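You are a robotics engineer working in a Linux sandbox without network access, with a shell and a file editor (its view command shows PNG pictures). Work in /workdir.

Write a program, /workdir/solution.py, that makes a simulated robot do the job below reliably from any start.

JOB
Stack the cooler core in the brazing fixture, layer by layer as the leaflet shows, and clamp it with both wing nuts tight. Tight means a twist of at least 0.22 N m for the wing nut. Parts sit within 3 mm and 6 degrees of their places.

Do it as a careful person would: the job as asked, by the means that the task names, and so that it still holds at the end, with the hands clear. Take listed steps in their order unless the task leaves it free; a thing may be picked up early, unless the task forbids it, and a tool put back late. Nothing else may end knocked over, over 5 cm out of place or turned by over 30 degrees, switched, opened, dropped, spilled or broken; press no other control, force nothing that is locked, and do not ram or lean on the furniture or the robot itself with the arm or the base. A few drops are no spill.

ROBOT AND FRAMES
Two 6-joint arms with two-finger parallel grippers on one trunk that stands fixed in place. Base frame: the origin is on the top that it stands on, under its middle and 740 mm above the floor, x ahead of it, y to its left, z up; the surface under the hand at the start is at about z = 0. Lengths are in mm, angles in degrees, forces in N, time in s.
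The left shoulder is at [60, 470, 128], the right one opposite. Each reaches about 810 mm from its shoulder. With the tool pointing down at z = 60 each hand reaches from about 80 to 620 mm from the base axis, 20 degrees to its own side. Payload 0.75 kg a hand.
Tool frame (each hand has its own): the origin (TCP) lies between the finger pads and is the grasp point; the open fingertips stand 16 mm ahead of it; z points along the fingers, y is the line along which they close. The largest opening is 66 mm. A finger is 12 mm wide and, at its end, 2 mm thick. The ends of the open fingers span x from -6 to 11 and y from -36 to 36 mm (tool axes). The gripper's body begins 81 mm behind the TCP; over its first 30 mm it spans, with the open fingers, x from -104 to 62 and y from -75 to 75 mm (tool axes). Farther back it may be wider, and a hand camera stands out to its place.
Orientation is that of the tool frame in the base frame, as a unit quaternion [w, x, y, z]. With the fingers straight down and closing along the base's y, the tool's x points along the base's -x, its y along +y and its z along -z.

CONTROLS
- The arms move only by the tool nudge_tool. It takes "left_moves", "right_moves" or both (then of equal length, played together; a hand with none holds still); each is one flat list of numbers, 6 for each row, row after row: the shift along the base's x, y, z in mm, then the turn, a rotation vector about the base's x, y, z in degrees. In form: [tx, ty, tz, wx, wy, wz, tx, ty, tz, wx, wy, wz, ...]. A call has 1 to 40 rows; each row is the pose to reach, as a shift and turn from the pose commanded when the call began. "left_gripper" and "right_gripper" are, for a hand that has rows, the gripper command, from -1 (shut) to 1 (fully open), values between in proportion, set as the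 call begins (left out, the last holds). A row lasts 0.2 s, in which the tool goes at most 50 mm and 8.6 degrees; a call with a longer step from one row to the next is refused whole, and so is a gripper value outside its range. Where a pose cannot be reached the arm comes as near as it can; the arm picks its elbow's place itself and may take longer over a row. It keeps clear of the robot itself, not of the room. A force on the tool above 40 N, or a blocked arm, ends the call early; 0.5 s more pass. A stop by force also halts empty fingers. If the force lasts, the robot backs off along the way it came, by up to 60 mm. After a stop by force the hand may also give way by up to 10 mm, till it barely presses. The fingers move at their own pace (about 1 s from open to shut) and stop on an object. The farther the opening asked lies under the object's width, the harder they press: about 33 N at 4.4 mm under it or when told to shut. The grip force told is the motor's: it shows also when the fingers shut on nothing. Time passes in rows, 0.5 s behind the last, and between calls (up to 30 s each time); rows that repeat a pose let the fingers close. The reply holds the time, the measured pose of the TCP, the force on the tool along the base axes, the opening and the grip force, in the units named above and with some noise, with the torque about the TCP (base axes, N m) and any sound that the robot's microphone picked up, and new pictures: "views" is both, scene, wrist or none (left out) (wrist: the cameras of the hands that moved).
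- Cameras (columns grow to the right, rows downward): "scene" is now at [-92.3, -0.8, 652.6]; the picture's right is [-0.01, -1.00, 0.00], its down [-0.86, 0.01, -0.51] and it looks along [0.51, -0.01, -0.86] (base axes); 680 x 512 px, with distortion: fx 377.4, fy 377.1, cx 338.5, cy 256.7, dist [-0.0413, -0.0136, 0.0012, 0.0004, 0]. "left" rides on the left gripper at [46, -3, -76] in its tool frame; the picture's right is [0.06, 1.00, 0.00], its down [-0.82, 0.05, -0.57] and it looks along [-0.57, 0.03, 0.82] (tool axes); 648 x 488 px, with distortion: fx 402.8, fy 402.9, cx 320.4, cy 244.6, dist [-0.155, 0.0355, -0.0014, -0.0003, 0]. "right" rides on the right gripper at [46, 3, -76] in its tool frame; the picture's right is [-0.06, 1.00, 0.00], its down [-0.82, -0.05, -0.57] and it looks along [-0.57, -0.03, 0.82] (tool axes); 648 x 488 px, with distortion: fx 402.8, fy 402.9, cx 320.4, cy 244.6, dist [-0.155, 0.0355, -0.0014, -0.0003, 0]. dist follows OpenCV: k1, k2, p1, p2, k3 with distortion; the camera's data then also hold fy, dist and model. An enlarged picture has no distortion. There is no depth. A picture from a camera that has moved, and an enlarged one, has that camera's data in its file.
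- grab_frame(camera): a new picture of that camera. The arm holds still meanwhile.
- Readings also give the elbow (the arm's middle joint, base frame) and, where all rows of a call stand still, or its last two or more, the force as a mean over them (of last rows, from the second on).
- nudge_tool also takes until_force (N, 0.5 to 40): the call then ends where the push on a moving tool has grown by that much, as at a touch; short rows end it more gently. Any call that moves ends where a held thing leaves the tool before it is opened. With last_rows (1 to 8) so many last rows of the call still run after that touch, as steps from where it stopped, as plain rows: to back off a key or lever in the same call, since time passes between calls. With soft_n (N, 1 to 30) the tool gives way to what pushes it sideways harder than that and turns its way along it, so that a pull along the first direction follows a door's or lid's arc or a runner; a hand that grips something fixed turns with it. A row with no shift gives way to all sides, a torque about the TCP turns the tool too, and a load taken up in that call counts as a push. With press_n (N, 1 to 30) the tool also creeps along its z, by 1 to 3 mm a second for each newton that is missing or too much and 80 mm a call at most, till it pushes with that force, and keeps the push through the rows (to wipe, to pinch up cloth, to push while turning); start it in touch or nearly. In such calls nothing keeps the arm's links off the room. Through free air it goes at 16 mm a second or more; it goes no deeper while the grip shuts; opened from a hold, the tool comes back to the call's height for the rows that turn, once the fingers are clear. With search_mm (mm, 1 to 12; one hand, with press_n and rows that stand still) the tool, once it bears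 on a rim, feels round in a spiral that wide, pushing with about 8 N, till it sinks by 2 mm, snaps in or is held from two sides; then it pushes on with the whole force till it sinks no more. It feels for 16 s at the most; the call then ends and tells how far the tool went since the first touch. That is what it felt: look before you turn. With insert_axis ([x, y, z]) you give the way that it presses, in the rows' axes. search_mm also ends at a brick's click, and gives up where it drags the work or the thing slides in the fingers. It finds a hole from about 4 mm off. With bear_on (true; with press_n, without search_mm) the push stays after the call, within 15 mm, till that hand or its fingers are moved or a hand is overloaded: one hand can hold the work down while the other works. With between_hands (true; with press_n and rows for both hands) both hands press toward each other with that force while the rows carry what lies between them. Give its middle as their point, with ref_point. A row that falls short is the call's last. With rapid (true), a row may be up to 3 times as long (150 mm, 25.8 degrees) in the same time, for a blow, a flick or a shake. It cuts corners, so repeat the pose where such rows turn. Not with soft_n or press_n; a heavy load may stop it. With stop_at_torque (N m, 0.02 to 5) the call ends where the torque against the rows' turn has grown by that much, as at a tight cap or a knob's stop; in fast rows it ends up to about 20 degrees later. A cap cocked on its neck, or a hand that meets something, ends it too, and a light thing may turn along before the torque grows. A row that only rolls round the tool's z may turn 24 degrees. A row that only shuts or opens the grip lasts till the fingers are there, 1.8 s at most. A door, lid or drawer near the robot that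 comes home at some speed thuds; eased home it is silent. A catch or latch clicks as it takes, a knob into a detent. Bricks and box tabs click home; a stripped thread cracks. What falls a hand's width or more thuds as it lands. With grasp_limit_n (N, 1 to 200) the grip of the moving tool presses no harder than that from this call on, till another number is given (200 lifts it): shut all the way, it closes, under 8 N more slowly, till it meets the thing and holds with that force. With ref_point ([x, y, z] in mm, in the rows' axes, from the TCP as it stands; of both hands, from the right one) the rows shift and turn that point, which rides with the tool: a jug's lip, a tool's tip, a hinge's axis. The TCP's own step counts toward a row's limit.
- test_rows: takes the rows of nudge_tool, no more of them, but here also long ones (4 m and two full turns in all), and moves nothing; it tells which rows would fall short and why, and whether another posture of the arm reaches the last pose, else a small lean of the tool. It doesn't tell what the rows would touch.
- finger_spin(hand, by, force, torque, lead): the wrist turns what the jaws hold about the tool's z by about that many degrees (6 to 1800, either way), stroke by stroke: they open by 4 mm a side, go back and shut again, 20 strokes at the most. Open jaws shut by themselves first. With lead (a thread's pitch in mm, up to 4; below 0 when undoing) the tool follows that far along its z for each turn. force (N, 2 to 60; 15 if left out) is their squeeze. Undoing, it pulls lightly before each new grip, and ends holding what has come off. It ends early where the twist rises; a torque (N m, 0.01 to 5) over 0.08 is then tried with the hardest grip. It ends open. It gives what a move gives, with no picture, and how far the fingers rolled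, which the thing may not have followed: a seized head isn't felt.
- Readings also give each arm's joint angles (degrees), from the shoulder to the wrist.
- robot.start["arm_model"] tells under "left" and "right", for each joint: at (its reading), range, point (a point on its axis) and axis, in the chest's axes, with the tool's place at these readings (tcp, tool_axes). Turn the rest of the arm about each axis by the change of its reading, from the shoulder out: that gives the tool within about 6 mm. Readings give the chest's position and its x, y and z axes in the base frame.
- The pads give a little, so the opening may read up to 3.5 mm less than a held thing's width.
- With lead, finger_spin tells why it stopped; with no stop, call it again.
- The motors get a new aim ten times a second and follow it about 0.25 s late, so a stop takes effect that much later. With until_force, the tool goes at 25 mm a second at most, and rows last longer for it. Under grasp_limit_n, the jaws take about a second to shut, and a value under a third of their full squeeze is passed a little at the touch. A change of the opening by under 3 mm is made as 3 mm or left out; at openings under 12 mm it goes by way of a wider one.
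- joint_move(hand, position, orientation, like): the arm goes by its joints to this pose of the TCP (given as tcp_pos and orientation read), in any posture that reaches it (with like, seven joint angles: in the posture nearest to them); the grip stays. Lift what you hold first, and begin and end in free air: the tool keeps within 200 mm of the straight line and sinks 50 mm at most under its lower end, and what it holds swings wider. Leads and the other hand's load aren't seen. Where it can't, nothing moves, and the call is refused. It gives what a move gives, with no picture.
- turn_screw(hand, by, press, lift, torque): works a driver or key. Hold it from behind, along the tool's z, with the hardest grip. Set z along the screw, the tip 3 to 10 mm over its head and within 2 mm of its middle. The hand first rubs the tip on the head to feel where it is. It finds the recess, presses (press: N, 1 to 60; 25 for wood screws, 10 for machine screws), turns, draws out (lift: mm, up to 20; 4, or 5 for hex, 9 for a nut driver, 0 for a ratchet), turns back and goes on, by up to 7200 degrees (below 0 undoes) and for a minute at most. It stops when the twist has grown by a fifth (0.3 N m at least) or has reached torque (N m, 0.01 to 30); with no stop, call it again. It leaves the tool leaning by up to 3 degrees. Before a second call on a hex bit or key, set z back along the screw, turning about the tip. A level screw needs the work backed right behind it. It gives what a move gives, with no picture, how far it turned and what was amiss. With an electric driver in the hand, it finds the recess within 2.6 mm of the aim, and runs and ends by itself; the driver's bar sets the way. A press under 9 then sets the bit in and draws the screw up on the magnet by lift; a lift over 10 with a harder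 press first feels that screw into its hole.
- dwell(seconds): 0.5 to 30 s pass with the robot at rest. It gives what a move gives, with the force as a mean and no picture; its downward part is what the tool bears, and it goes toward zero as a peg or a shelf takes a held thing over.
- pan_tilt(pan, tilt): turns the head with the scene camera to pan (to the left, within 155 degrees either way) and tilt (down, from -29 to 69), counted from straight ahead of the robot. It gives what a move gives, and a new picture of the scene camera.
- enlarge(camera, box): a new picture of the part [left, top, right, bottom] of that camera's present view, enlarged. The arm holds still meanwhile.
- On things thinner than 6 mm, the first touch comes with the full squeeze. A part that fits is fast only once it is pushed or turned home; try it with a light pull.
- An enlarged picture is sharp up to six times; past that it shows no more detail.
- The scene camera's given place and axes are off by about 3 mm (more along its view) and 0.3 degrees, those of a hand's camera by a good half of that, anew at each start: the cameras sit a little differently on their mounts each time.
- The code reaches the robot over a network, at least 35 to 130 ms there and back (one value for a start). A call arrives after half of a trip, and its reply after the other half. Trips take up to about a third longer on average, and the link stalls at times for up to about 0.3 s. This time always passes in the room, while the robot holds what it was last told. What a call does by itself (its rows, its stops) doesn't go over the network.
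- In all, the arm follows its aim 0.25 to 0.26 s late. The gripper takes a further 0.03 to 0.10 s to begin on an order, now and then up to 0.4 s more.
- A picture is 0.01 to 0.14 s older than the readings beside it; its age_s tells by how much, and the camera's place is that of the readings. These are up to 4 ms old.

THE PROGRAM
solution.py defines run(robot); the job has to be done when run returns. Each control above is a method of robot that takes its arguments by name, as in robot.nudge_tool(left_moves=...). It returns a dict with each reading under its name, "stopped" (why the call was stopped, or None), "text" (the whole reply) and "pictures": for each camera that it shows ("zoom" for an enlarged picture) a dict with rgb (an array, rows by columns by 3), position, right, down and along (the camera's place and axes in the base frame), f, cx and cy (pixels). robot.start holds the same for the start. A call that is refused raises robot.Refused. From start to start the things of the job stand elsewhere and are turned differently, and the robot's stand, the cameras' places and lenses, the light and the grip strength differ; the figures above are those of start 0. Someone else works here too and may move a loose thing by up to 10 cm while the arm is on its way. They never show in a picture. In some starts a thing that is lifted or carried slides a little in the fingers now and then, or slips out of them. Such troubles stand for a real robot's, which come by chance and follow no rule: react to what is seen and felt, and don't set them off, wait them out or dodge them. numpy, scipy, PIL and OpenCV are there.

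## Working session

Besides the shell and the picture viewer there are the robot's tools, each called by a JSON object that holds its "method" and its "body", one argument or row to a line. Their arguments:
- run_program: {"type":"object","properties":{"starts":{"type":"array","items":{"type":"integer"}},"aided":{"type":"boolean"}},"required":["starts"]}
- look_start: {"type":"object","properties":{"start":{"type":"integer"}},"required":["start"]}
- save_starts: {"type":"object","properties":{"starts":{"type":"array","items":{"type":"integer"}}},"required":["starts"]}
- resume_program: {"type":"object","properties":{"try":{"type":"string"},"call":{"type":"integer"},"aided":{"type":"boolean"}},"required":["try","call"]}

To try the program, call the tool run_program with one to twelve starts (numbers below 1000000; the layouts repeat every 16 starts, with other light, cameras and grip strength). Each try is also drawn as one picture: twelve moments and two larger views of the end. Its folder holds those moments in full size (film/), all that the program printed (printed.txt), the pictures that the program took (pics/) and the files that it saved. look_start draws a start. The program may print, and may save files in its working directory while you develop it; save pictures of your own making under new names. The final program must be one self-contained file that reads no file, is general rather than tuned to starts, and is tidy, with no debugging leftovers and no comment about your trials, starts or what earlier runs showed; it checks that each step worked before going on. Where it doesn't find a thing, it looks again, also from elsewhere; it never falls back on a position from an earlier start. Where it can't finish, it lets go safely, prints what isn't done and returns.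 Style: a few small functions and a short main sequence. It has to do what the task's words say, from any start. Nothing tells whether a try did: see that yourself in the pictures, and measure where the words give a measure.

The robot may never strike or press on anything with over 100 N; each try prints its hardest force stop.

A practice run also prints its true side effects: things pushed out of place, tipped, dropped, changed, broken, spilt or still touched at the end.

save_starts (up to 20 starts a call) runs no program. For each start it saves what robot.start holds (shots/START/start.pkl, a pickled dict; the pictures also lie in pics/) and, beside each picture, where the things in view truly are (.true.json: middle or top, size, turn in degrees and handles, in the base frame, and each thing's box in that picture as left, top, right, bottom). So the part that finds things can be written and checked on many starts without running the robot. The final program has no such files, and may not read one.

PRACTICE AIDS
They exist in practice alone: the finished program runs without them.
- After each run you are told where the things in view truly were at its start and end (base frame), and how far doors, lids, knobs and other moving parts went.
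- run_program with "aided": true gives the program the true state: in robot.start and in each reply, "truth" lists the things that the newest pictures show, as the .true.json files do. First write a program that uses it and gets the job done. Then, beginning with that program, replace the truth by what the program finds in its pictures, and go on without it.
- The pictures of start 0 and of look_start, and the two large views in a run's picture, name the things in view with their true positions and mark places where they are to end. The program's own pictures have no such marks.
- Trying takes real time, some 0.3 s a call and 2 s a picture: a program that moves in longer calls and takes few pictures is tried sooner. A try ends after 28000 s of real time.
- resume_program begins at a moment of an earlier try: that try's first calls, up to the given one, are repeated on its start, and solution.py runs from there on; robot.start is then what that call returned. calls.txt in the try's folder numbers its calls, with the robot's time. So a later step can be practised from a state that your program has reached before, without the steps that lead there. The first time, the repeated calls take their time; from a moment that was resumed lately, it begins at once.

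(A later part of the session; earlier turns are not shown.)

View /workdir/v.png

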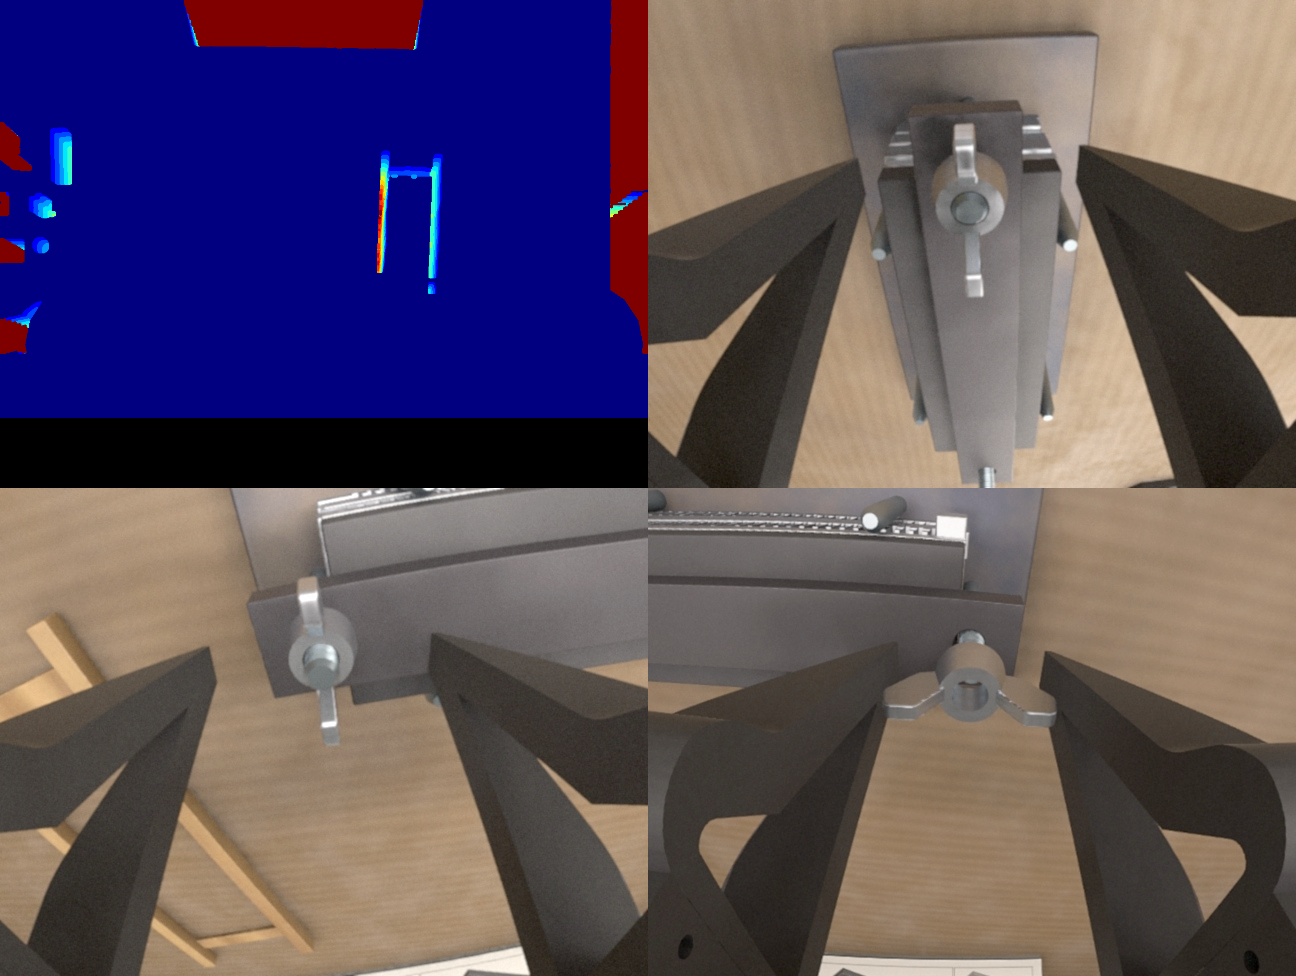

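```bash
cd /workdir; wc -l src/*; cat src/10_geometry* src/20_shapes*
```

```text
   90 src/10_geometry.py
  140 src/20_shapes.py
  222 src/30_vision.py
  227 src/40_survey.py
   97 src/45_hunt.py
  329 src/50_arm.py
  229 src/60_bench.py
  286 src/70_handling.py
   73 src/80_nuts.py
   69 src/90_main.py
 1762 total
"""Stacks the cooler core in the brazing fixture and clamps it with the two wing nuts.

Things are found by fitting their edges in the pictures. The head camera maps the table; the hand
cameras tie each arm's joint readings to that map. Lengths are in mm, angles in degrees.
"""
from collections import namedtuple
from copy import copy
from itertools import product, takewhile

import cv2
import numpy as np
from scipy.optimize import minimize
from scipy.spatial import ConvexHull
from scipy.spatial.transform import Rotation


class Trouble(Exception):
    """A step did not work out."""


# ---------------------------------------------------------------- poses

def frame(shift=(0, 0, 0), turn=(0, 0, 0)):
    """A 4 x 4 pose from a shift and a rotation vector."""
    pose = np.eye(4)
    pose[:3, :3] = cv2.Rodrigues(np.radians(np.asarray(turn, float)))[0]
    pose[:3, 3] = shift
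    return pose


def flat(x=0, y=0, z=0, yaw=0):
    return frame((x, y, z), (0, 0, yaw))


def moved(pose, step):
    """The pose after a shift and turn along its own axes."""
    return pose @ frame(step[:3], step[3:6])


def inverse(pose):
    back = np.eye(4)
    back[:3, :3] = pose[:3, :3].T
    back[:3, 3] = -pose[:3, :3].T @ pose[:3, 3]
    return back


def apply(pose, points):
    return np.asarray(points) @ pose[:3, :3].T + pose[:3, 3]


def turn_of(matrix):
    return Rotation.from_matrix(matrix[:3, :3]).as_rotvec(degrees=True)


def yaw_of(pose):
    return np.degrees(np.arctan2(pose[1, 0], pose[0, 0]))


def step_between(start, end):
    """The shift and turn, along the start's own axes, that leads to the end."""
    change = inverse(start) @ end
    return np.r_[change[:3, 3], turn_of(change)]


def row_between(start, end):
    """The shift and turn, along the base's axes, that leads from start to end."""
    return np.r_[end[:3, 3] - start[:3, 3], turn_of(end[:3, :3] @ start[:3, :3].T)]


def from_axes(axes, position):
    pose = frame(position)
    pose[:3, :3] = Rotation.from_matrix(np.transpose(axes)).as_matrix()
    return pose


def spread(*sigmas):
    return np.diag(np.square(np.hstack(sigmas).astype(float)))


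def raised(pose, height):
    return frame((0, 0, height)) @ pose


def lies_flat(pose):
    return pose[..., 2, 2] > np.cos(np.radians(1.5))


def first(entry):
    return entry[0]


# ---------------------------------------------------------------- the things of the job

class Shape:
    """Convex bodies, and the rims of holes in them, in a thing's own frame."""

    def __init__(self, *bodies, rims=()):
        self.bodies, self.planes, edges = bodies, [], []
        for points in bodies:
            hull = ConvexHull(points)
            faces = hull.equations
            self.planes.append(np.unique(faces.round(5), axis=0))
            for i, k in np.ndindex(hull.neighbors.shape):
                j = hull.neighbors[i, k]
                if i < j and faces[i, :3] @ faces[j, :3] < 0.9999:
                    edges.append((*points[np.delete(hull.simplices[i], k)], faces[i], faces[j]))
        for rim in rims:
            top = np.array([0, 0, 1, -rim[0, 2]])
            edges += [(a, b, top, -top) for a, b in zip(rim, np.roll(rim, 1, axis=0))]
        self.starts, self.ends, self.left, self.right = map(np.array, zip(*edges))
        self.sharp = (self.left[:, :3] * self.right[:, :3]).sum(1) < 0.7
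        self.lengths = np.linalg.norm(self.ends - self.starts, axis=1)
        self.points = np.vstack(bodies)
        self.middles = np.array([(body.min(0) + body.max(0)) / 2 for body in bodies])
        self.radii = np.array([np.linalg.norm(np.ptp(body, axis=0)) / 2 for body in bodies])

    def shown(self, eyes):
        """Which edges show to an eye (x, y, z, 1), or to each of several."""
        return self.bordering(eyes) | ((eyes @ self.left.T > 0) & self.sharp)

    def bordering(self, eyes):
        return (eyes @ self.left.T > 0) ^ (eyes @ self.right.T > 0)

    def along_edges(self, edges, step):
        """Evenly spaced points on some of the edges, with their directions and their edges."""
        total = np.cumsum(self.lengths[edges])
        at = np.arange(step / 2, self.lengths[edges].sum(), step)
        number = np.searchsorted(total, at)
        edge = edges[number]
        along = (self.ends - self.starts)[edge] / self.lengths[edge, None]
        return self.ends[edge] + along * (at - total[number])[:, None], along, edge

    def outline(self, eye, step):
        return self.along_edges(np.flatnonzero(self.shown(np.r_[eye, 1])), step)[:2]

    def hides(self, eye, points):
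        """Which of the points lie behind the shape, seen from the eye."""
        rays = points - eye
        lengths = np.linalg.norm(rays, axis=1)
        offsets = self.middles - eye
        near = (offsets ** 2).sum(1) - (rays / lengths[:, None] @ offsets.T) ** 2 < self.radii ** 2
        hidden = np.zeros(len(points), bool)
        for planes, mine in zip(self.planes, near.T):
            if mine.any():
                slope = rays[mine] @ planes[:, :3].T + 1e-9
                cut = -(planes @ np.r_[eye, 1] + 0.2) / slope
                enter = np.where(slope < 0, cut, 0).max(1)
                leave = np.where(slope > 0, cut, 9).min(1)
                hidden[mine] |= (enter < leave) & (enter < 1 - 0.5 / lengths[mine])
        return hidden


def block(length, width, height):
    return np.array(list(product((-length / 2, length / 2), (-width / 2, width / 2), (0, height))))


def circle(x, y, z, radius):
    angles = np.linspace(0, 2 * np.pi, 16, endpoint=False)
    return np.c_[x + radius * np.cos(angles), y + radius * np.sin(angles), np.full(16, z)]


def post(x, y, *rings):
    """A round body through rings of (height, radius)."""
    return np.vstack([circle(x, y, z, radius) for z, radius in rings])


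STUD_X, STUD_TOP, PIN_TOP, BASE_TOP, RACK_TOP = 84.75, 93.4, 62.7, 12.0, 12.0
SIZES = {
    'fixture': (220, 100, BASE_TOP), 'thick plate': (160, 54, 5), 'thin sheet': (160, 54, 1.5),
    'wide fin': (139, 54, 10), 'narrow fin': (160, 33, 10), 'short bar': (10, 54, 10),
    'long bar': (160, 10, 10), 'graphite block': (160, 54, 10), 'pressure bar': (200, 28, 10),
    'wing nut': (17, 40, 20),
}
GRIPS = {  # the fingertips' height above the underside, and the squeeze and the weight in N
    'thick plate': (-2, 200, 1.15), 'thin sheet': (-3, 12, 0.35), 'wide fin': (1.5, 12, 0.3),
    'narrow fin': (3, 12, 0.2), 'short bar': (1.5, 25, 0.15), 'long bar': (4.5, 200, 0.4),
    'graphite block': (1.5, 25, 1.5), 'pressure bar': (1.5, 200, 4.3), 'wing nut': (4, 200, 0.2),
}
ON_RACK = ('thick plate', 'thin sheet')
CRESTS = {'wide fin': (0, 30), 'narrow fin': (1, 8)}  # the axis across them, and their number
WING = [(6.2, 2.9), (12.5, 2.9), (20, 13.1), (18.6, 19.2), (12.4, 19.2), (6.2, 10.6)]
SHAPES = {kind: Shape(block(*size)) for kind, size in SIZES.items()} | {
    'fixture': Shape(
        block(*SIZES['fixture']),
        *[post(x, y, (BASE_TOP, 4), (PIN_TOP - 5, 4), (PIN_TOP, 2.1))
          for x, y in product((-52, 52), (-31.75, 31.75))],
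        *[post(x, 0, (BASE_TOP, 4), (STUD_TOP - 1.5, 4), (STUD_TOP, 2.9)) for x in (-STUD_X, STUD_X)]),
    'wide fin': Shape(block(133.6, 54, 10)),
    'narrow fin': Shape(block(160, 28.4, 10)),
    'short bar': Shape(block(9.6, 53.6, 9.6) + (0, 0, 0.2)),
    'long bar': Shape(block(159.5, 9.5, 9.5) + (0, 0, 0.25)),
    'pressure bar': Shape(block(*SIZES['pressure bar']), rims=[circle(x, 0, 10, 4.8) for x in (-STUD_X, STUD_X)]),
    'wing nut': Shape(
        post(0, 0, (0, 9.3), (10.6, 7.6)),
        *[np.array([(x, side * y, z) for y, z in WING for x in (-1.9, 1.9)]) for side in (-1, 1)],
        rims=[circle(0, 0, 10.6, 4.45)]),
}
TIP = np.array([4.1, 0, 15.6])
FINGER = np.array([(-1.05, 0, 15.6), (-21.2, 5.65, -41), (-1.05, 0.1, 15.6), (-21.2, 29.5, -41),
                   (9.25, 0, 15.6), (19.5, 5.65, -41), (9.25, 0.1, 15.6), (19.6, 29.5, -41)])
KNUCKLE = np.array(list(product((-24, 29), (5.6, 45), (-42, -62))))
HAND_CAMERA = np.array(list(product((34, 62), (-15, 15), (-68, -81))))
HAND_RAIL = np.array(list(product((-29, 29), (-70, 70), (-66, -130))))
HAND_BODY = np.array(list(product((-104, 62), (-75, 75), (-81, -160))))


def on_jaws(points, gap):
    """A finger's points, which count from its inner face, for both jaws in the tool's frame."""
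    return [(points + (0, gap / 2, 0)) * (1, side, 1) for side in (-1, 1)]


class Thing:
    """A thing of the job. Its frame lies in the middle of its underside, and the jaws close along its y."""

    def __init__(self, kind, pose):
        self.kind, self.pose = kind, pose
        self.sure, self.astray, self.stacked, self.home = kind not in ON_RACK, False, False, pose

    @property
    def shape(self):
        return SHAPES[self.kind]

    @property
    def size(self):
        return SIZES[self.kind]

    @property
    def weight(self):
        return GRIPS[self.kind][2]
```

```bash
cd /workdir; cat src/30_vision* src/40_survey* src/45_hunt*
```

```text
# ---------------------------------------------------------------- fitting edges in pictures

def grown(image, by):
    return cv2.dilate(image, cv2.getStructuringElement(cv2.MORPH_ELLIPSE, (2 * by + 1,) * 2))


def softened(maps, tolerance):
    """Maps that also answer up to some pixels beside what they show."""
    return np.stack([cv2.GaussianBlur(grown(m, int(tolerance / 2)), (0, 0), tolerance / 2) for m in maps])


class View:
    """One picture with its lens and the camera's pose as the robot tells it."""

    def __init__(self, picture):
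        self.image = cv2.GaussianBlur(picture['rgb'].astype(np.float32), (0, 0), 0.6)
        self.size = np.array(self.image.shape[1::-1])
        self.focal = np.array([picture['f'], picture.get('fy', picture['f'])])
        self.centre = np.array([picture['cx'], picture['cy']])
        self.lens = picture.get('dist', [0] * 5)
        self.pose = from_axes([picture['right'], picture['down'], picture['along']], picture['position'])
        self.open = np.ones(self.image.shape[:2], np.uint8)
        rows = self.image[::4]
        self.grain = np.median(np.linalg.norm(rows[:, 2:] - rows[:, :-2], axis=2) / (rows[:, 1:-1].mean(2) + 25))

    def pixels(self, points):
        """Where points of the camera's frame show."""
        x, y = np.moveaxis(np.clip(points[..., :2] / np.maximum(points[..., 2:], 1), -1.4, 1.4), -1, 0)
        k1, k2, p1, p2, _ = self.lens
        r2 = x * x + y * y
        gain = 1 + k1 * r2 + k2 * r2 * r2 + 2 * p1 * y + 2 * p2 * x
        return np.stack([x * gain + p2 * r2, y * gain + p1 * r2], -1) * self.focal + self.centre

    def margin(self, pixels):
        return np.minimum(pixels, self.size - 1 - pixels).min(-1)

    def sees(self, pixels):
        seen = self.margin(pixels) > 4
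        seen[seen] = self.open[tuple(pixels[seen].round().astype(int).T[::-1])] > 0
        return seen

    def colours(self, pixels):
        return cv2.remap(self.image, pixels.astype(np.float32), None, cv2.INTER_LINEAR,
                         borderMode=cv2.BORDER_REPLICATE)

    def cover(self, points, rim):
        """Marks the image of a convex body, and a rim round it, as hidden."""
        ahead = points[points[:, 2] > 5]
        if len(ahead) > 2:
            hull = cv2.convexHull(self.pixels(ahead).round().astype(np.int32))
            cv2.fillConvexPoly(self.open, hull, 0)
            cv2.polylines(self.open, [hull], True, 0, 2 * rim)

    def edge_maps(self):
        """How much of an edge each pixel shows, for eight directions across it."""
        tone = np.log(self.image + 25)
        gx, gy = cv2.Sobel(tone, -1, 1, 0, scale=1 / 8), cv2.Sobel(tone, -1, 0, 1, scale=1 / 8)
        xx, xy, yy = [cv2.GaussianBlur((a * b).sum(2), (0, 0), 0.8) for a, b in ((gx, gx), (gx, gy), (gy, gy))]
        maps = []
        for angle in np.arange(8) * np.pi / 8:
            c, s = float(np.cos(angle)), float(np.sin(angle))
            across = c * c * xx + 2 * c * s * xy + s * s * yy
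            strength = np.sqrt(np.maximum(4 * across - 3 * (xx + yy), 0))
            maps.append(np.clip((strength - 0.012) / 0.05, 0, 1) * self.open)
        return maps

    def nearest_edges(self, pixels, normals, reach):
        """Along each normal: how far off the likeliest edge lies, and how clear it is."""
        steps = np.arange(-reach - 1, reach + 1.01, 0.5)
        lines = pixels[:, None] + steps[:, None] * normals[:, None]
        aside = normals[:, None, ::-1] * (1, -1)
        profile = sum(self.colours(lines + offset * aside) for offset in (-2, 0, 2)) / 3
        slope = np.linalg.norm(profile[:, 2:] - profile[:, :-2], axis=2) / (profile.mean((1, 2))[:, None] + 25)
        before, at, after, steps = slope[:, :-2], slope[:, 1:-1], slope[:, 2:], steps[2:-2]
        merit = ((at >= before) & (at > after)) * np.minimum(at, 0.12) * np.exp(-1.4 * (steps / reach) ** 2)
        best = np.arange(len(pixels)), merit.argmax(1)
        before, at, after = before[best], at[best], after[best]
        fine = 0.25 * np.clip((before - after) / np.minimum(before - 2 * at + after, -1e-6), -1, 1)
        return steps[best[1]] + fine, np.clip((at - min(self.grain, 0.04)) / 0.04, 0, 1) * (merit[best] > 0)


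def expected_edges(view, scene, x, spacing):
    """The edge points that a scene should show: pixels, normals, derivatives by x, and whose they are.

    scene(x) lists (shape, pose in the camera's frame, weight); a weight of 0 only hides the others.
    """
    items = scene(x)
    own, owner, tangents = [], [], []
    for k, (shape, pose, weight) in enumerate(items):
        if weight:
            eye = inverse(pose)[:3, 3]
            points, along = shape.outline(eye, spacing / weight * max(np.linalg.norm(eye), 90) / view.focal[0])
            own.append(points)
            owner.append(np.full(len(points), k))
            tangents.append(along @ pose[:3, :3].T)
    own, owner, tangents = np.vstack(own), np.concatenate(owner), np.vstack(tangents)

    def in_camera(items):
        poses = np.array([pose for _, pose, _ in items])[owner]
        return np.einsum('nij,nj->ni', poses[:, :3, :3], own) + poses[:, :3, 3]

    points = in_camera(items)
    seen = view.sees(view.pixels(points)) & (points[:, 2] > 20)
    for shape, pose, _ in items:
        back = inverse(pose)
        seen[seen] = ~shape.hides(back[:3, 3], apply(back, points[seen]))
    own, owner, points = own[seen], owner[seen], points[seen]
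    pixels = view.pixels(points)
    normals = (view.pixels(points + 0.1 * tangents[seen]) - pixels)[:, ::-1] * (-1, 1)
    normals /= np.linalg.norm(normals, axis=1, keepdims=True) + 1e-9
    slopes = np.stack([(view.pixels(in_camera(scene(x + step))) - pixels) / 0.01 for step in np.eye(len(x)) / 100], -1)
    return pixels, normals, slopes, owner


def search(view, scene, prior, tolerances=(12, 8, 5, 3, 2)):
    """A rough fit from afar: many guesses at x, the best of which breed while the tolerance shrinks."""
    size = len(prior)
    pixels, normals, slopes, _ = expected_edges(view, scene, np.zeros(size), 8)
    if len(pixels) < 10:
        return np.zeros(size)
    random = np.random.default_rng(0)
    some = random.permutation(len(pixels))[:300]
    pixels, normals, slopes = pixels[some], normals[some], slopes[some]
    direction = np.round(np.arctan2(normals[:, 1], normals[:, 0]) / np.pi * 8).astype(int) % 8
    stiffness, effect = np.linalg.inv(prior), np.einsum('nij,nik->jk', slopes, slopes) / len(slopes)
    guesses = random.normal(size=(4000, size)) @ np.linalg.cholesky(prior).T * 1.3
    sharp = view.edge_maps()
    for tolerance in tolerances:
        maps = softened(sharp, tolerance)
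        jitter = np.linalg.cholesky(np.linalg.inv(effect * size / tolerance ** 2 + 4 * stiffness))
        for _ in range(2):
            shifts = (guesses @ slopes.reshape(-1, size).T).reshape(len(guesses), -1, 2)
            at = np.clip(pixels + shifts + 0.5, 0, view.size - 1).astype(int)
            merit = maps[direction, at[..., 1], at[..., 0]].mean(1) - 0.003 * (guesses @ stiffness * guesses).sum(1)
            best = guesses[np.argsort(-merit)[:80]]
            guesses = np.vstack([best, np.repeat(best, 20, 0) + random.normal(size=(1600, size)) @ jitter.T])
    return best[0]


class Fit:
    """The x, drawn toward 0 by its prior covariance, that lays scenes on the edges of their views."""

    def __init__(self, shots, prior, guess=None, reaches=(5, 3, 3)):
        self.x = np.zeros(len(prior)) if guess is None else guess
        stiffness = np.linalg.inv(prior)
        for reach in reaches:
            rows = [self.measure(view, scene, reach) for view, scene in shots]
            slopes, offsets, clear, self.owner = (np.concatenate(part) for part in zip(*rows))
            step = np.zeros(len(prior))
            for _ in range(6):
                weights = clear / (1 + ((offsets - slopes @ step) / (0.3 * reach)) ** 2) ** 2 / 4
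                information = slopes.T @ (slopes * weights[:, None]) + stiffness
                step = np.linalg.solve(information, slopes.T @ (weights * offsets) - stiffness @ self.x)
            self.x = self.x + step
        self.covariance = np.linalg.inv(information)
        self.matched, self.slopes = clear * (np.abs(offsets - slopes @ step) < 0.6 * reach), slopes

    def measure(self, view, scene, reach):
        pixels, normals, slopes, owner = expected_edges(view, scene, self.x, 7)
        offsets, clear = view.nearest_edges(pixels, normals, reach) if len(pixels) else (owner, owner)
        return np.einsum('ni,nij->nj', normals, slopes), offsets, clear, owner

    def quality(self, item=None):
        """The share of the expected edges that were found, of all items or of one."""
        mine = self.matched if item is None else self.matched[self.owner == item]
        return mine.sum() / max(len(mine), 12)

    def support(self, unknowns):
        """The least share that was found of the edges that tell one of these unknowns."""
        telling = self.slopes[:, unknowns] ** 2
        return (self.matched @ telling / (telling.sum(0) + 1)).min()


def crest_match(view, kind, pose, doubt):
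    """Shifts a fin in its plane till its crests cover the bright stripes that show. Gives how well, and the pose."""
    (axis, count), size = CRESTS[kind], SIZES[kind]
    order, cell = [axis, 1 - axis, 2], size[axis] / (count + 0.5) / 12
    comb = np.zeros((12 * count - 11, round(size[1 - axis] / cell)), np.float32)
    comb[::12] = 1
    across, along = ((np.arange(length + 80) - (length + 79) / 2) * cell for length in comb.shape)
    points = np.stack(np.broadcast_arrays(across[:, None], along, size[2]), -1)[..., order]
    pixels = view.pixels(apply(inverse(view.pose) @ pose, points))
    tone, seen = np.log(view.colours(pixels).mean(2) + 25), view.sees(pixels)
    stripes = cv2.dilate(tone - (np.roll(tone, 6, 0) + np.roll(tone, -6, 0)) / 2, np.ones((3, 1))) * seen
    usual = np.maximum(cv2.dilate(cv2.blur(cv2.dilate(stripes, np.ones((13, 1))), (15, 25)), np.ones((25, 25))), 0.1)
    merit = cv2.matchTemplate(np.float32((np.clip(stripes / usual, 0, 1) - 0.35) * seen), comb, cv2.TM_CCORR)
    merit /= 0.65 * max((seen[40:-40, 40:-40] * comb).sum(), comb.sum() / 4)
    shifts = (np.indices(merit.shape).reshape(2, -1).T[:, order[:2]] - 40) * cell
    merit = merit.ravel() - 0.002 * (shifts ** 2 / np.diag(doubt)[:2]).sum(1)
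    return merit.max(), pose @ flat(*shifts[merit.argmax()])


def locate_fin(view, fin, doubt):
    """Corrects a fin's pose in its plane by its crests, whose edges are too alike to fit. Tells whether it shows."""
    merit, pose = max((crest_match(view, fin.kind, fin.pose @ flat(yaw=yaw), doubt)
                       for yaw in np.arange(-10, 10.1, 0.5) if yaw ** 2 <= 4 * doubt[5, 5]), key=first)
    if merit > 0.35:
        fin.pose = pose
    return merit > 0.35


def locate(view, thing, doubt, screens=(), must_tell=(0, 1), guesses=None):
    """Corrects a thing's pose, or the best of several guesses at it, by a view.

    Gives the doubt that is left, or None if the thing doesn't show there.
    """
    if thing.kind in CRESTS and (lies_flat(thing.pose) or not thing.astray):
        return doubt if locate_fin(view, thing, doubt) else None
    back = inverse(view.pose)
    screens = [(other.shape, back @ other.pose, 0) for other in screens if other is not thing]

    def fitted(pose):
        def scene(x):
            return [(thing.shape, back @ moved(pose, x), 1), *screens]
        fits = [Fit([(view, scene)], doubt, guess) for guess in (search(view, scene, doubt), None)]
        return max(fits, key=Fit.quality), pose
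    fit, pose = max(map(fitted, guesses or [thing.pose]), key=lambda entry: entry[0].quality())
    if fit.quality() < 0.45 or fit.support(must_tell) < 0.25:
        return None
    thing.pose = moved(pose, fit.x)
    return fit.covariance

# ---------------------------------------------------------------- the table as the head camera sees it

MAP_CORNER, MAP_SIZE, MAP_HEIGHT = np.array([-80, -600]), (800, 1240), 5.0
WANTED = {'fixture': 1, 'graphite block': 1, 'thick plate': 2, 'thin sheet': 2, 'wide fin': 2, 'pressure bar': 1,
          'narrow fin': 1, 'long bar': 2, 'short bar': 4, 'wing nut': 2}
SMALL = {'short bar', 'wing nut'}
ROBOT = [(0, 0, [(25, 50), (700, 30)]), *[(60, y, [(10, 108), (75, 70), (250, 58)]) for y in (-470, 470)]]


def cells(points):
    """Indices into a map, which has one cell to the square mm."""
    indices = np.clip(points[..., :2] - MAP_CORNER + 0.5, 0, np.subtract(MAP_SIZE, 1)).astype(int)
    return indices[..., 0], indices[..., 1]


def paint(image, points, value, corner=MAP_CORNER):
    hull = cv2.convexHull(((points[:, 1::-1] - corner[::-1]) * 16).round().astype(np.int32))
    cv2.fillConvexPoly(image, hull, value, cv2.LINE_8, 4)


class TopView:
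    """A camera's pictures laid flat on the table, with where they differ from its bare top."""

    def __init__(self, views):
        self.views, self.eye = views, views[0].pose[:3, 3]
        layers = np.array([self.laid_flat(view) for view in views])
        best = np.take_along_axis(layers, layers[..., 3:].argmax(0)[None], 0)[0]
        seen, self.light = best[..., 3] > 0, best[..., :3].mean(2)
        tint = cv2.GaussianBlur(best[..., :3] / (3 * self.light[..., None] + 3), (0, 0), 0.7)
        bare = np.median(tint[seen], axis=0)
        for _ in range(2):
            plain = seen & (np.abs(tint - bare).sum(2) < 0.05)
            bare = self.smooth(tint * plain[..., None]) / self.smooth(plain)[..., None]
        self.filled = np.where(seen, np.clip((np.abs(tint - bare).sum(2) - 0.035) / 0.04, 0, 1), 1).astype(np.float32)
        self.light /= self.smooth(self.light * plain) / self.smooth(plain)
        wide = cv2.distanceTransform((self.filled > 0.3).astype(np.uint8), cv2.DIST_L2, 5) > 66
        bulky = cv2.distanceTransform(1 - wide.astype(np.uint8), cv2.DIST_L2, 5) < 70
        self.filled[bulky] *= 0.4
        self.unknown = self.filled.copy()

    @staticmethod
    def laid_flat(view):
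        """A view's colours at each place of the map, and how far inside the picture the place lies."""
        places = np.dstack([*np.indices(MAP_SIZE), np.zeros(MAP_SIZE)]) + (*MAP_CORNER, MAP_HEIGHT)
        pixels = view.pixels(apply(inverse(view.pose), places))
        return np.dstack([view.colours(pixels), np.float32(view.margin(pixels) * view.sees(pixels))])

    @staticmethod
    def smooth(image):
        small = cv2.resize(image.astype(np.float32), None, fx=0.05, fy=0.05, interpolation=cv2.INTER_AREA)
        return cv2.resize(cv2.GaussianBlur(small, (0, 0), 3), MAP_SIZE[::-1]) + 1e-6

    def silhouette(self, kind, pose):
        """A thing's image in the map: the window that it lies in, and the masks of all of it and of its top."""
        def image(points):
            rays = apply(pose, points) - self.eye
            return self.eye + rays * (MAP_HEIGHT - self.eye[2]) / rays[:, 2:]
        points = image(SHAPES[kind].points)
        low, high = np.array(cells(points.min(0) - 10)), np.array(cells(points.max(0) + 10)) + 1
        whole, top = np.zeros((2, *(high - low)), np.uint8)
        for body in SHAPES[kind].bodies:
            paint(whole, image(body), 1, MAP_CORNER + low)
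            paint(top, image(body[body[:, 2] > 0.4 * body[:, 2].max()]), 1, MAP_CORNER + low)
        return np.s_[low[0]:high[0], low[1]:high[1]], whole, top

    def likeness(self, kind, pose, filled=None):
        """Near 1 where a thing of that kind fills its image and has bare table round it."""
        window, whole, top = self.silhouette(kind, pose)
        filled = (self.unknown if filled is None else filled)[window]
        inside = min(cv2.mean(filled, part)[0] for part in (top, top & grown(1 - top, 4)))
        return inside - cv2.mean(filled, grown(whole, 6) - grown(whole, 1))[0]

    def merit(self, kind, pose):
        """The likeness, less a fine for a wrong tone: the graphite is darker than the table, the plates lighter."""
        window, _, top = self.silhouette(kind, pose)
        lighter = np.median(self.light[window][top > 0]) - 0.95
        wrong = lighter if kind == 'graphite block' else -lighter if kind in ON_RACK else 0
        return self.likeness(kind, pose) - np.clip(wrong, 0, 0.3)

    def explain(self, thing):
        window, whole, _ = self.silhouette(thing.kind, thing.pose)
        self.unknown[window][grown(whole, 3) > 0] = 0

    def proposals(self, kind):
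        """The places (x, y, yaw) where a box of that kind's size fits best."""
        length, width = np.array(SIZES[kind][:2]) // 4 * 2 + 1
        small = cv2.resize(self.unknown, None, fx=0.5, fy=0.5, interpolation=cv2.INTER_AREA)
        found, rise = [], (RACK_TOP * (kind in ON_RACK) + SIZES[kind][2] / 2 - MAP_HEIGHT) / self.eye[2]
        for yaw in range(0, 180, 5):
            turn = cv2.getRotationMatrix2D(np.divide(small.shape[::-1], 2), -yaw, 1)
            turn[:, 2] += 370 - np.divide(small.shape[::-1], 2)
            turned = cv2.warpAffine(small, turn, (740, 740), borderValue=1)
            box, near, far = (cv2.boxFilter(turned, -1, (int(width + rim), int(length + rim)), normalize=False)
                              for rim in (0, 2, 10))
            merit = box / (length * width) - (far - near) / (8 * (length + width + 12))
            for i, j in np.argwhere((merit > 0.3) & (merit == cv2.dilate(merit, np.ones((9, 9))))):
                place = 2 * (cv2.invertAffineTransform(turn) @ (j, i, 1))[::-1] + MAP_CORNER + 0.5
                found.append((merit[i, j], *(place + (self.eye[:2] - place) * rise), yaw))
        best = []
        for _, *place in sorted(found, reverse=True):
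            inside = np.abs(place[:2] - MAP_CORNER - np.divide(MAP_SIZE, 2)) < np.divide(MAP_SIZE, 2) - 30
            if len(best) < 20 and inside.all() and all(np.hypot(*np.subtract(place, other)[:2]) > 25 for other in best):
                best.append(place)
        return best

    def settle(self, kind, place):
        """The pose near a place at which a thing of that kind fits its image best."""
        def pose(x):
            return flat(x[0], x[1], RACK_TOP * (kind in ON_RACK), x[2])

        def unlike(x):
            return -self.likeness(kind, pose(x), self.filled)
        if kind == 'wing nut':
            place = min((np.add(place, (*shift, turn)) for shift in product((-6, 0, 6), repeat=2)
                         for turn in range(0, 180, 20)), key=unlike)
        simplex = np.vstack([np.zeros(3), np.diag([4, 4, 300 / max(SIZES[kind])])]) + place
        options = {'initial_simplex': simplex, 'xatol': 0.3, 'fatol': 0.01}
        return pose(minimize(unlike, place, method='Nelder-Mead', options=options).x)

    def tallest_unknown(self):
        """For each place, how tall something unexplained may stand there and still fit the picture."""
        there = cv2.morphologyEx((self.unknown > 0.3).astype(np.uint8), cv2.MORPH_OPEN, np.ones((7, 7)))
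        solid, heights = there, there * np.float32(15)
        for height in range(15, 200, 10):
            scale = (self.eye[2] - MAP_HEIGHT) / (self.eye[2] - height)
            stretch = np.c_[np.eye(2) * scale, (self.eye[:2] - MAP_CORNER)[::-1] * (1 - scale)]
            solid = solid & cv2.warpAffine(there, stretch, MAP_SIZE[::-1], borderValue=1,
                                           flags=cv2.INTER_NEAREST | cv2.WARP_INVERSE_MAP)
            heights += solid * np.float32(10)
        heights[:45 - MAP_CORNER[0]] = 0
        for x, y, rings in ROBOT:
            paint(heights, circle(x, y, 0, rings[0][1] + 15), 0)
        return heights


def missing(things):
    """The kinds of which there are too few, each as often as it lacks."""
    return [kind for kind, count in WANTED.items() for _ in range(count - sum(t.kind == kind for t in things))]


def take_stock(top, things):
    """Adds those things to a list that it lacks and that show in a top view, the big ones first."""
    for thing in things:
        top.explain(thing)
    for group in (SIZES.keys() - SMALL, SMALL, SMALL):
        found = [Thing(kind, top.settle(kind, place))
                 for kind in sorted(group & set(missing(things))) for place in top.proposals(kind)]
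        while found := [t for t in found if t.kind in missing(things) and top.merit(t.kind, t.pose) > 0.45]:
            best = max(found, key=lambda t: top.merit(t.kind, t.pose))
            found.remove(best)
            if top.merit(best.kind, best.pose) + sharpen(top.views, best) > 1.25:
                things.append(best)
                top.explain(best)
    return things


def head_shots(views, things, poses):
    """The views that show one of the things, each with its scene; poses(x) gives the map's and the things'."""
    def scene(view):
        def items(x):
            world, places = poses(x)
            back = inverse(view.pose) @ world
            return [(thing.shape, back @ place, 1) for thing, place in zip(things, places)]
        return items
    middles = np.array([thing.pose[:3, 3] for thing in things])
    return [(view, scene(view)) for view in views
            if view.margin(view.pixels(apply(inverse(view.pose), middles))).max() > -40]


def sharpen(views, thing):
    """Shifts and turns a thing on its support till its edges fit; gives the share of them that was found."""
    def pose(x):
        return thing.pose @ flat(x[0], x[1], 0, x[2])
    shots = head_shots(views, [thing], lambda x: (np.eye(4), [pose(x)]))
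    if not shots:
        return 0
    fit = Fit(shots, spread(2, 2, 3), reaches=(3, 2, 2))
    thing.pose = pose(fit.x)
    return fit.quality()


class Head:
    """The scene camera. It keeps one aim, so that all its pictures share one error."""

    TILES = [(left, top, left + 240, top + 181) for top in (108, 282) for left in (10, 220, 430)]

    def __init__(self, robot):
        self.robot, self.correction = robot, np.eye(4)
        self.whole = View(robot.pan_tilt(pan=0, tilt=58)['pictures']['scene'])

    def enlarged(self, box):
        view = View(self.robot.enlarge(camera='scene', box=[int(edge) for edge in box])['pictures']['zoom'])
        view.pose = self.correction @ view.pose
        return view

    def picture(self):
        view = View(self.robot.grab_frame(camera='scene')['pictures']['scene'])
        view.pose = self.correction @ view.pose
        return view

    def tiles(self):
        return [self.enlarged(box) for box in self.TILES]

    def close_up(self, points):
        pixels = self.whole.pixels(apply(inverse(self.correction @ self.whole.pose), points))
        half = self.whole.size * max((np.ptp(pixels, axis=0) / self.whole.size).max() + 0.02, 1 / 6) / 2
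        middle = np.clip((pixels.min(0) + pixels.max(0)) / 2, half, self.whole.size - half)
        return self.enlarged([*(middle - half), *(middle + half)])

    def level(self, views, things):
        """Corrects the camera's height and lean, and the views', so that the big things have their known sizes."""
        things = [thing for thing in things if 'fin' not in thing.kind and thing.size[0] > 100]
        eye = views[0].pose[:3, 3]

        def poses(x):
            error = frame(eye) @ frame((0, 0, x[0]), (x[1], x[2], 0)) @ frame(-eye)
            places = []
            for thing, (dx, dy, dz, turn) in zip(things, x[3:].reshape(-1, 4)):
                seen, ray = apply(error, thing.pose[:3, 3]), error[:3, :3] @ (thing.pose[:3, 3] - eye)
                middle = seen + ray * (thing.pose[2, 3] + dz - seen[2]) / ray[2]
                places.append(flat(*(middle + (dx, dy, 0)), yaw_of(thing.pose) + turn))
            return inverse(error), places
        prior = spread(6, 0.4, 0.4, *[(2, 2, 3 if thing.kind in ON_RACK else 0.1, 2) for thing in things])
        self.correction = inverse(poses(Fit(head_shots(views, things, poses), prior).x)[0])
        for view in views:
            view.pose = self.correction @ view.pose


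# ---------------------------------------------------------------- finding a thing that lies anyhow

ASTRAY = spread(3, 3, 3, 2, 2, 3)


def changes(view, before):
    """Clues to a thing: a view with maps of its new edges, by direction, and a last one of where it has changed."""
    change = np.log(view.image + 25) - np.log(before.image + 25)
    change = cv2.blur(np.abs(change - np.median(change, axis=(0, 1))).mean(2), (3, 3))
    edges = [np.maximum(new - grown(old, 1), 0) for new, old in zip(view.edge_maps(), before.edge_maps())]
    return view, edges + [np.where(before.open, np.clip(change / 0.08 - 0.4, 0, 1), np.float32(0.3))]


def features(view, thing):
    """Clues to a thing: a view with maps of its edges, by direction, and a last one of where stripes show a fin."""
    edges = view.edge_maps()
    stripes = cv2.morphologyEx(np.max(edges, axis=0), cv2.MORPH_CLOSE, np.ones((7, 7)))
    return view, edges + [cv2.morphologyEx(stripes, cv2.MORPH_OPEN, np.ones((11, 11))) * (thing.kind in CRESTS)]


def looked_up(view, maps, which, pixels):
    at = np.clip(pixels + 0.5, 0, view.size - 1).astype(int)
    return maps[which, at[..., 1], at[..., 0]] * (view.margin(pixels) > 0)


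def placed(poses, points):
    return np.swapaxes(poses[:, :3, :3] @ points.T + poses[:, :3, 3:], 1, 2)


def agreement(thing, poses, view, maps):
    """For many poses of a thing at once: how well a view's clues show its edges, and its area with a border."""
    shape, poses = thing.shape, inverse(view.pose) @ poses
    points, along, edge = shape.along_edges(np.arange(len(shape.starts)), shape.lengths.sum() / 90)
    starts, scale = view.pixels(placed(poses, points)), view.focal[0] / poses[:, 2, 3:]
    runs = view.pixels(placed(poses, points + along)) - starts
    eyes = np.c_[-np.einsum('nji,nj->ni', poses[:, :3, :3], poses[:, :3, 3]), np.ones(len(poses))]
    lengths = np.linalg.norm(runs, axis=2) + 1e-9
    shown, border = (lengths / scale * mask[:, edge] for mask in (shape.shown(eyes), shape.bordering(eyes)))
    across = np.round(np.arctan2(runs[..., 0], -runs[..., 1]) / np.pi * 8).astype(int) % 8
    edges = looked_up(view, maps, across, starts) - 0.1 * (view.margin(starts) > 0)
    out = runs[..., ::-1] * (1, -1) * (3 * scale / lengths)[..., None]
    out *= np.sign((out * (starts - starts.mean(1, keepdims=True))).sum(2, keepdims=True))
    area = looked_up(view, maps, 8, starts - out) - 0.7 * looked_up(view, maps, 8, starts + out)
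    return (edges * shown).sum(1) / (0.5 * shown.sum(1) + 28) + 0.6 * (area * border).sum(1) / (border.sum(1) + 5)


def plausibility(thing, poses, ground):
    """For many poses of a thing at once: a fine for sinking into the ground, and a prize for lying flat on it."""
    inner = np.maximum(np.subtract(thing.size, 8), 0)
    underside = placed(poses, lattice(block(*inner[:2], 0), (20, 20, 99))[::2])
    gaps = underside[..., 2] - ground[cells(underside)]
    sunk = np.clip(-gaps, 0, 10).mean(1) + np.maximum(-placed(poses, thing.shape.points)[..., 2].min(1), 0)
    hovering = np.minimum(np.abs(np.percentile(gaps, 15, axis=1)), np.abs(poses[:, 2, 3] - RACK_TOP) + 1)
    return lies_flat(poses) * (0.3 - 0.04 * np.minimum(hovering, 8)) - 0.05 * sunk


def motions(shifts, turns):
    poses = np.tile(np.eye(4), (len(shifts), 1, 1))
    poses[:, :3, :3], poses[:, :3, 3] = turns.as_matrix(), shifts
    return poses


def first_guesses(thing, evidence, ground, around, reach, random, count=24000):
    """Poses of a thing's middle near a point, mostly where the pictures have changed; every other one lies flat."""
    places = random.normal(around[:2], reach, (8 * count, 2))
    places = np.c_[places, ground[cells(places)] + thing.size[2] / 2 + 60 * random.random(len(places)) ** 4]
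    odds = 0.02 + sum(looked_up(view, maps, 8, view.pixels(apply(inverse(view.pose), places))) for view, maps in evidence)
    turns = np.c_[random.uniform(0, 360, count), random.laplace(0, 20, (count, 2)) * (np.arange(count) % 2)[:, None]]
    return motions(random.choice(places, count, p=odds / odds.sum()), Rotation.from_euler('ZYX', turns, degrees=True))


def hunt(thing, evidence, ground, around, reach):
    """The pose near a point that agrees best with the clues of several views; many guesses improve side by side."""
    random, middle, poses = np.random.default_rng(), frame((0, 0, -thing.size[2] / 2)), None
    radii = np.sqrt(np.sum(np.square(thing.size)) - np.square(thing.size)) / 2

    def merits(poses):
        return (sum(agreement(thing, poses @ middle, *clues) for clues in soft) + plausibility(thing, poses @ middle, ground)
                - 0.03 * ((poses[:, :2, 3] - around[:2]) ** 2).sum(1) / reach ** 2)
    for tolerance, count in ((8, 200), (5, 75), (3, 30), (1.5, 10), (0.8, 3)):
        soft = [(view, softened(maps, tolerance * view.focal[0] / np.linalg.norm(view.pose[:3, 3] - around)))
                for view, maps in evidence]
        poses = first_guesses(thing, soft, ground, around, reach, random) if poses is None else poses
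        poses = poses[np.argsort(-np.hstack([merits(part) for part in np.array_split(poses, 6)]))]
        poses = np.vstack([poses[lies_flat(poses)][:count], poses[~lies_flat(poses)][:count]])
        for _ in range(5):
            brood = np.repeat(poses, 1200 // count, 0)
            steps = random.normal(size=(len(brood), 6)) * tolerance * 0.6 * random.lognormal(0, 0.7, (len(brood), 1))
            steps[::1200 // count], steps[lies_flat(brood), 3:5] = 0, 0
            brood = brood @ motions(steps[:, :3], Rotation.from_rotvec(steps[:, 3:] / radii))
            poses = brood[merits(brood).reshape(len(poses), -1).argmax(1) + np.arange(0, len(brood), 1200 // count)]
    best = poses[merits(poses).argmax()]
    alike = [frame(turn=turn) for turn in Rotation.create_group('O').as_rotvec(degrees=True)]
    alike = [best @ turn for turn in alike if np.allclose(np.abs(turn[:3, :3]) @ thing.size, thing.size)]
    return (best if thing.kind == 'wing nut' else max(alike, key=lambda pose: pose[2, 2])) @ middle
```

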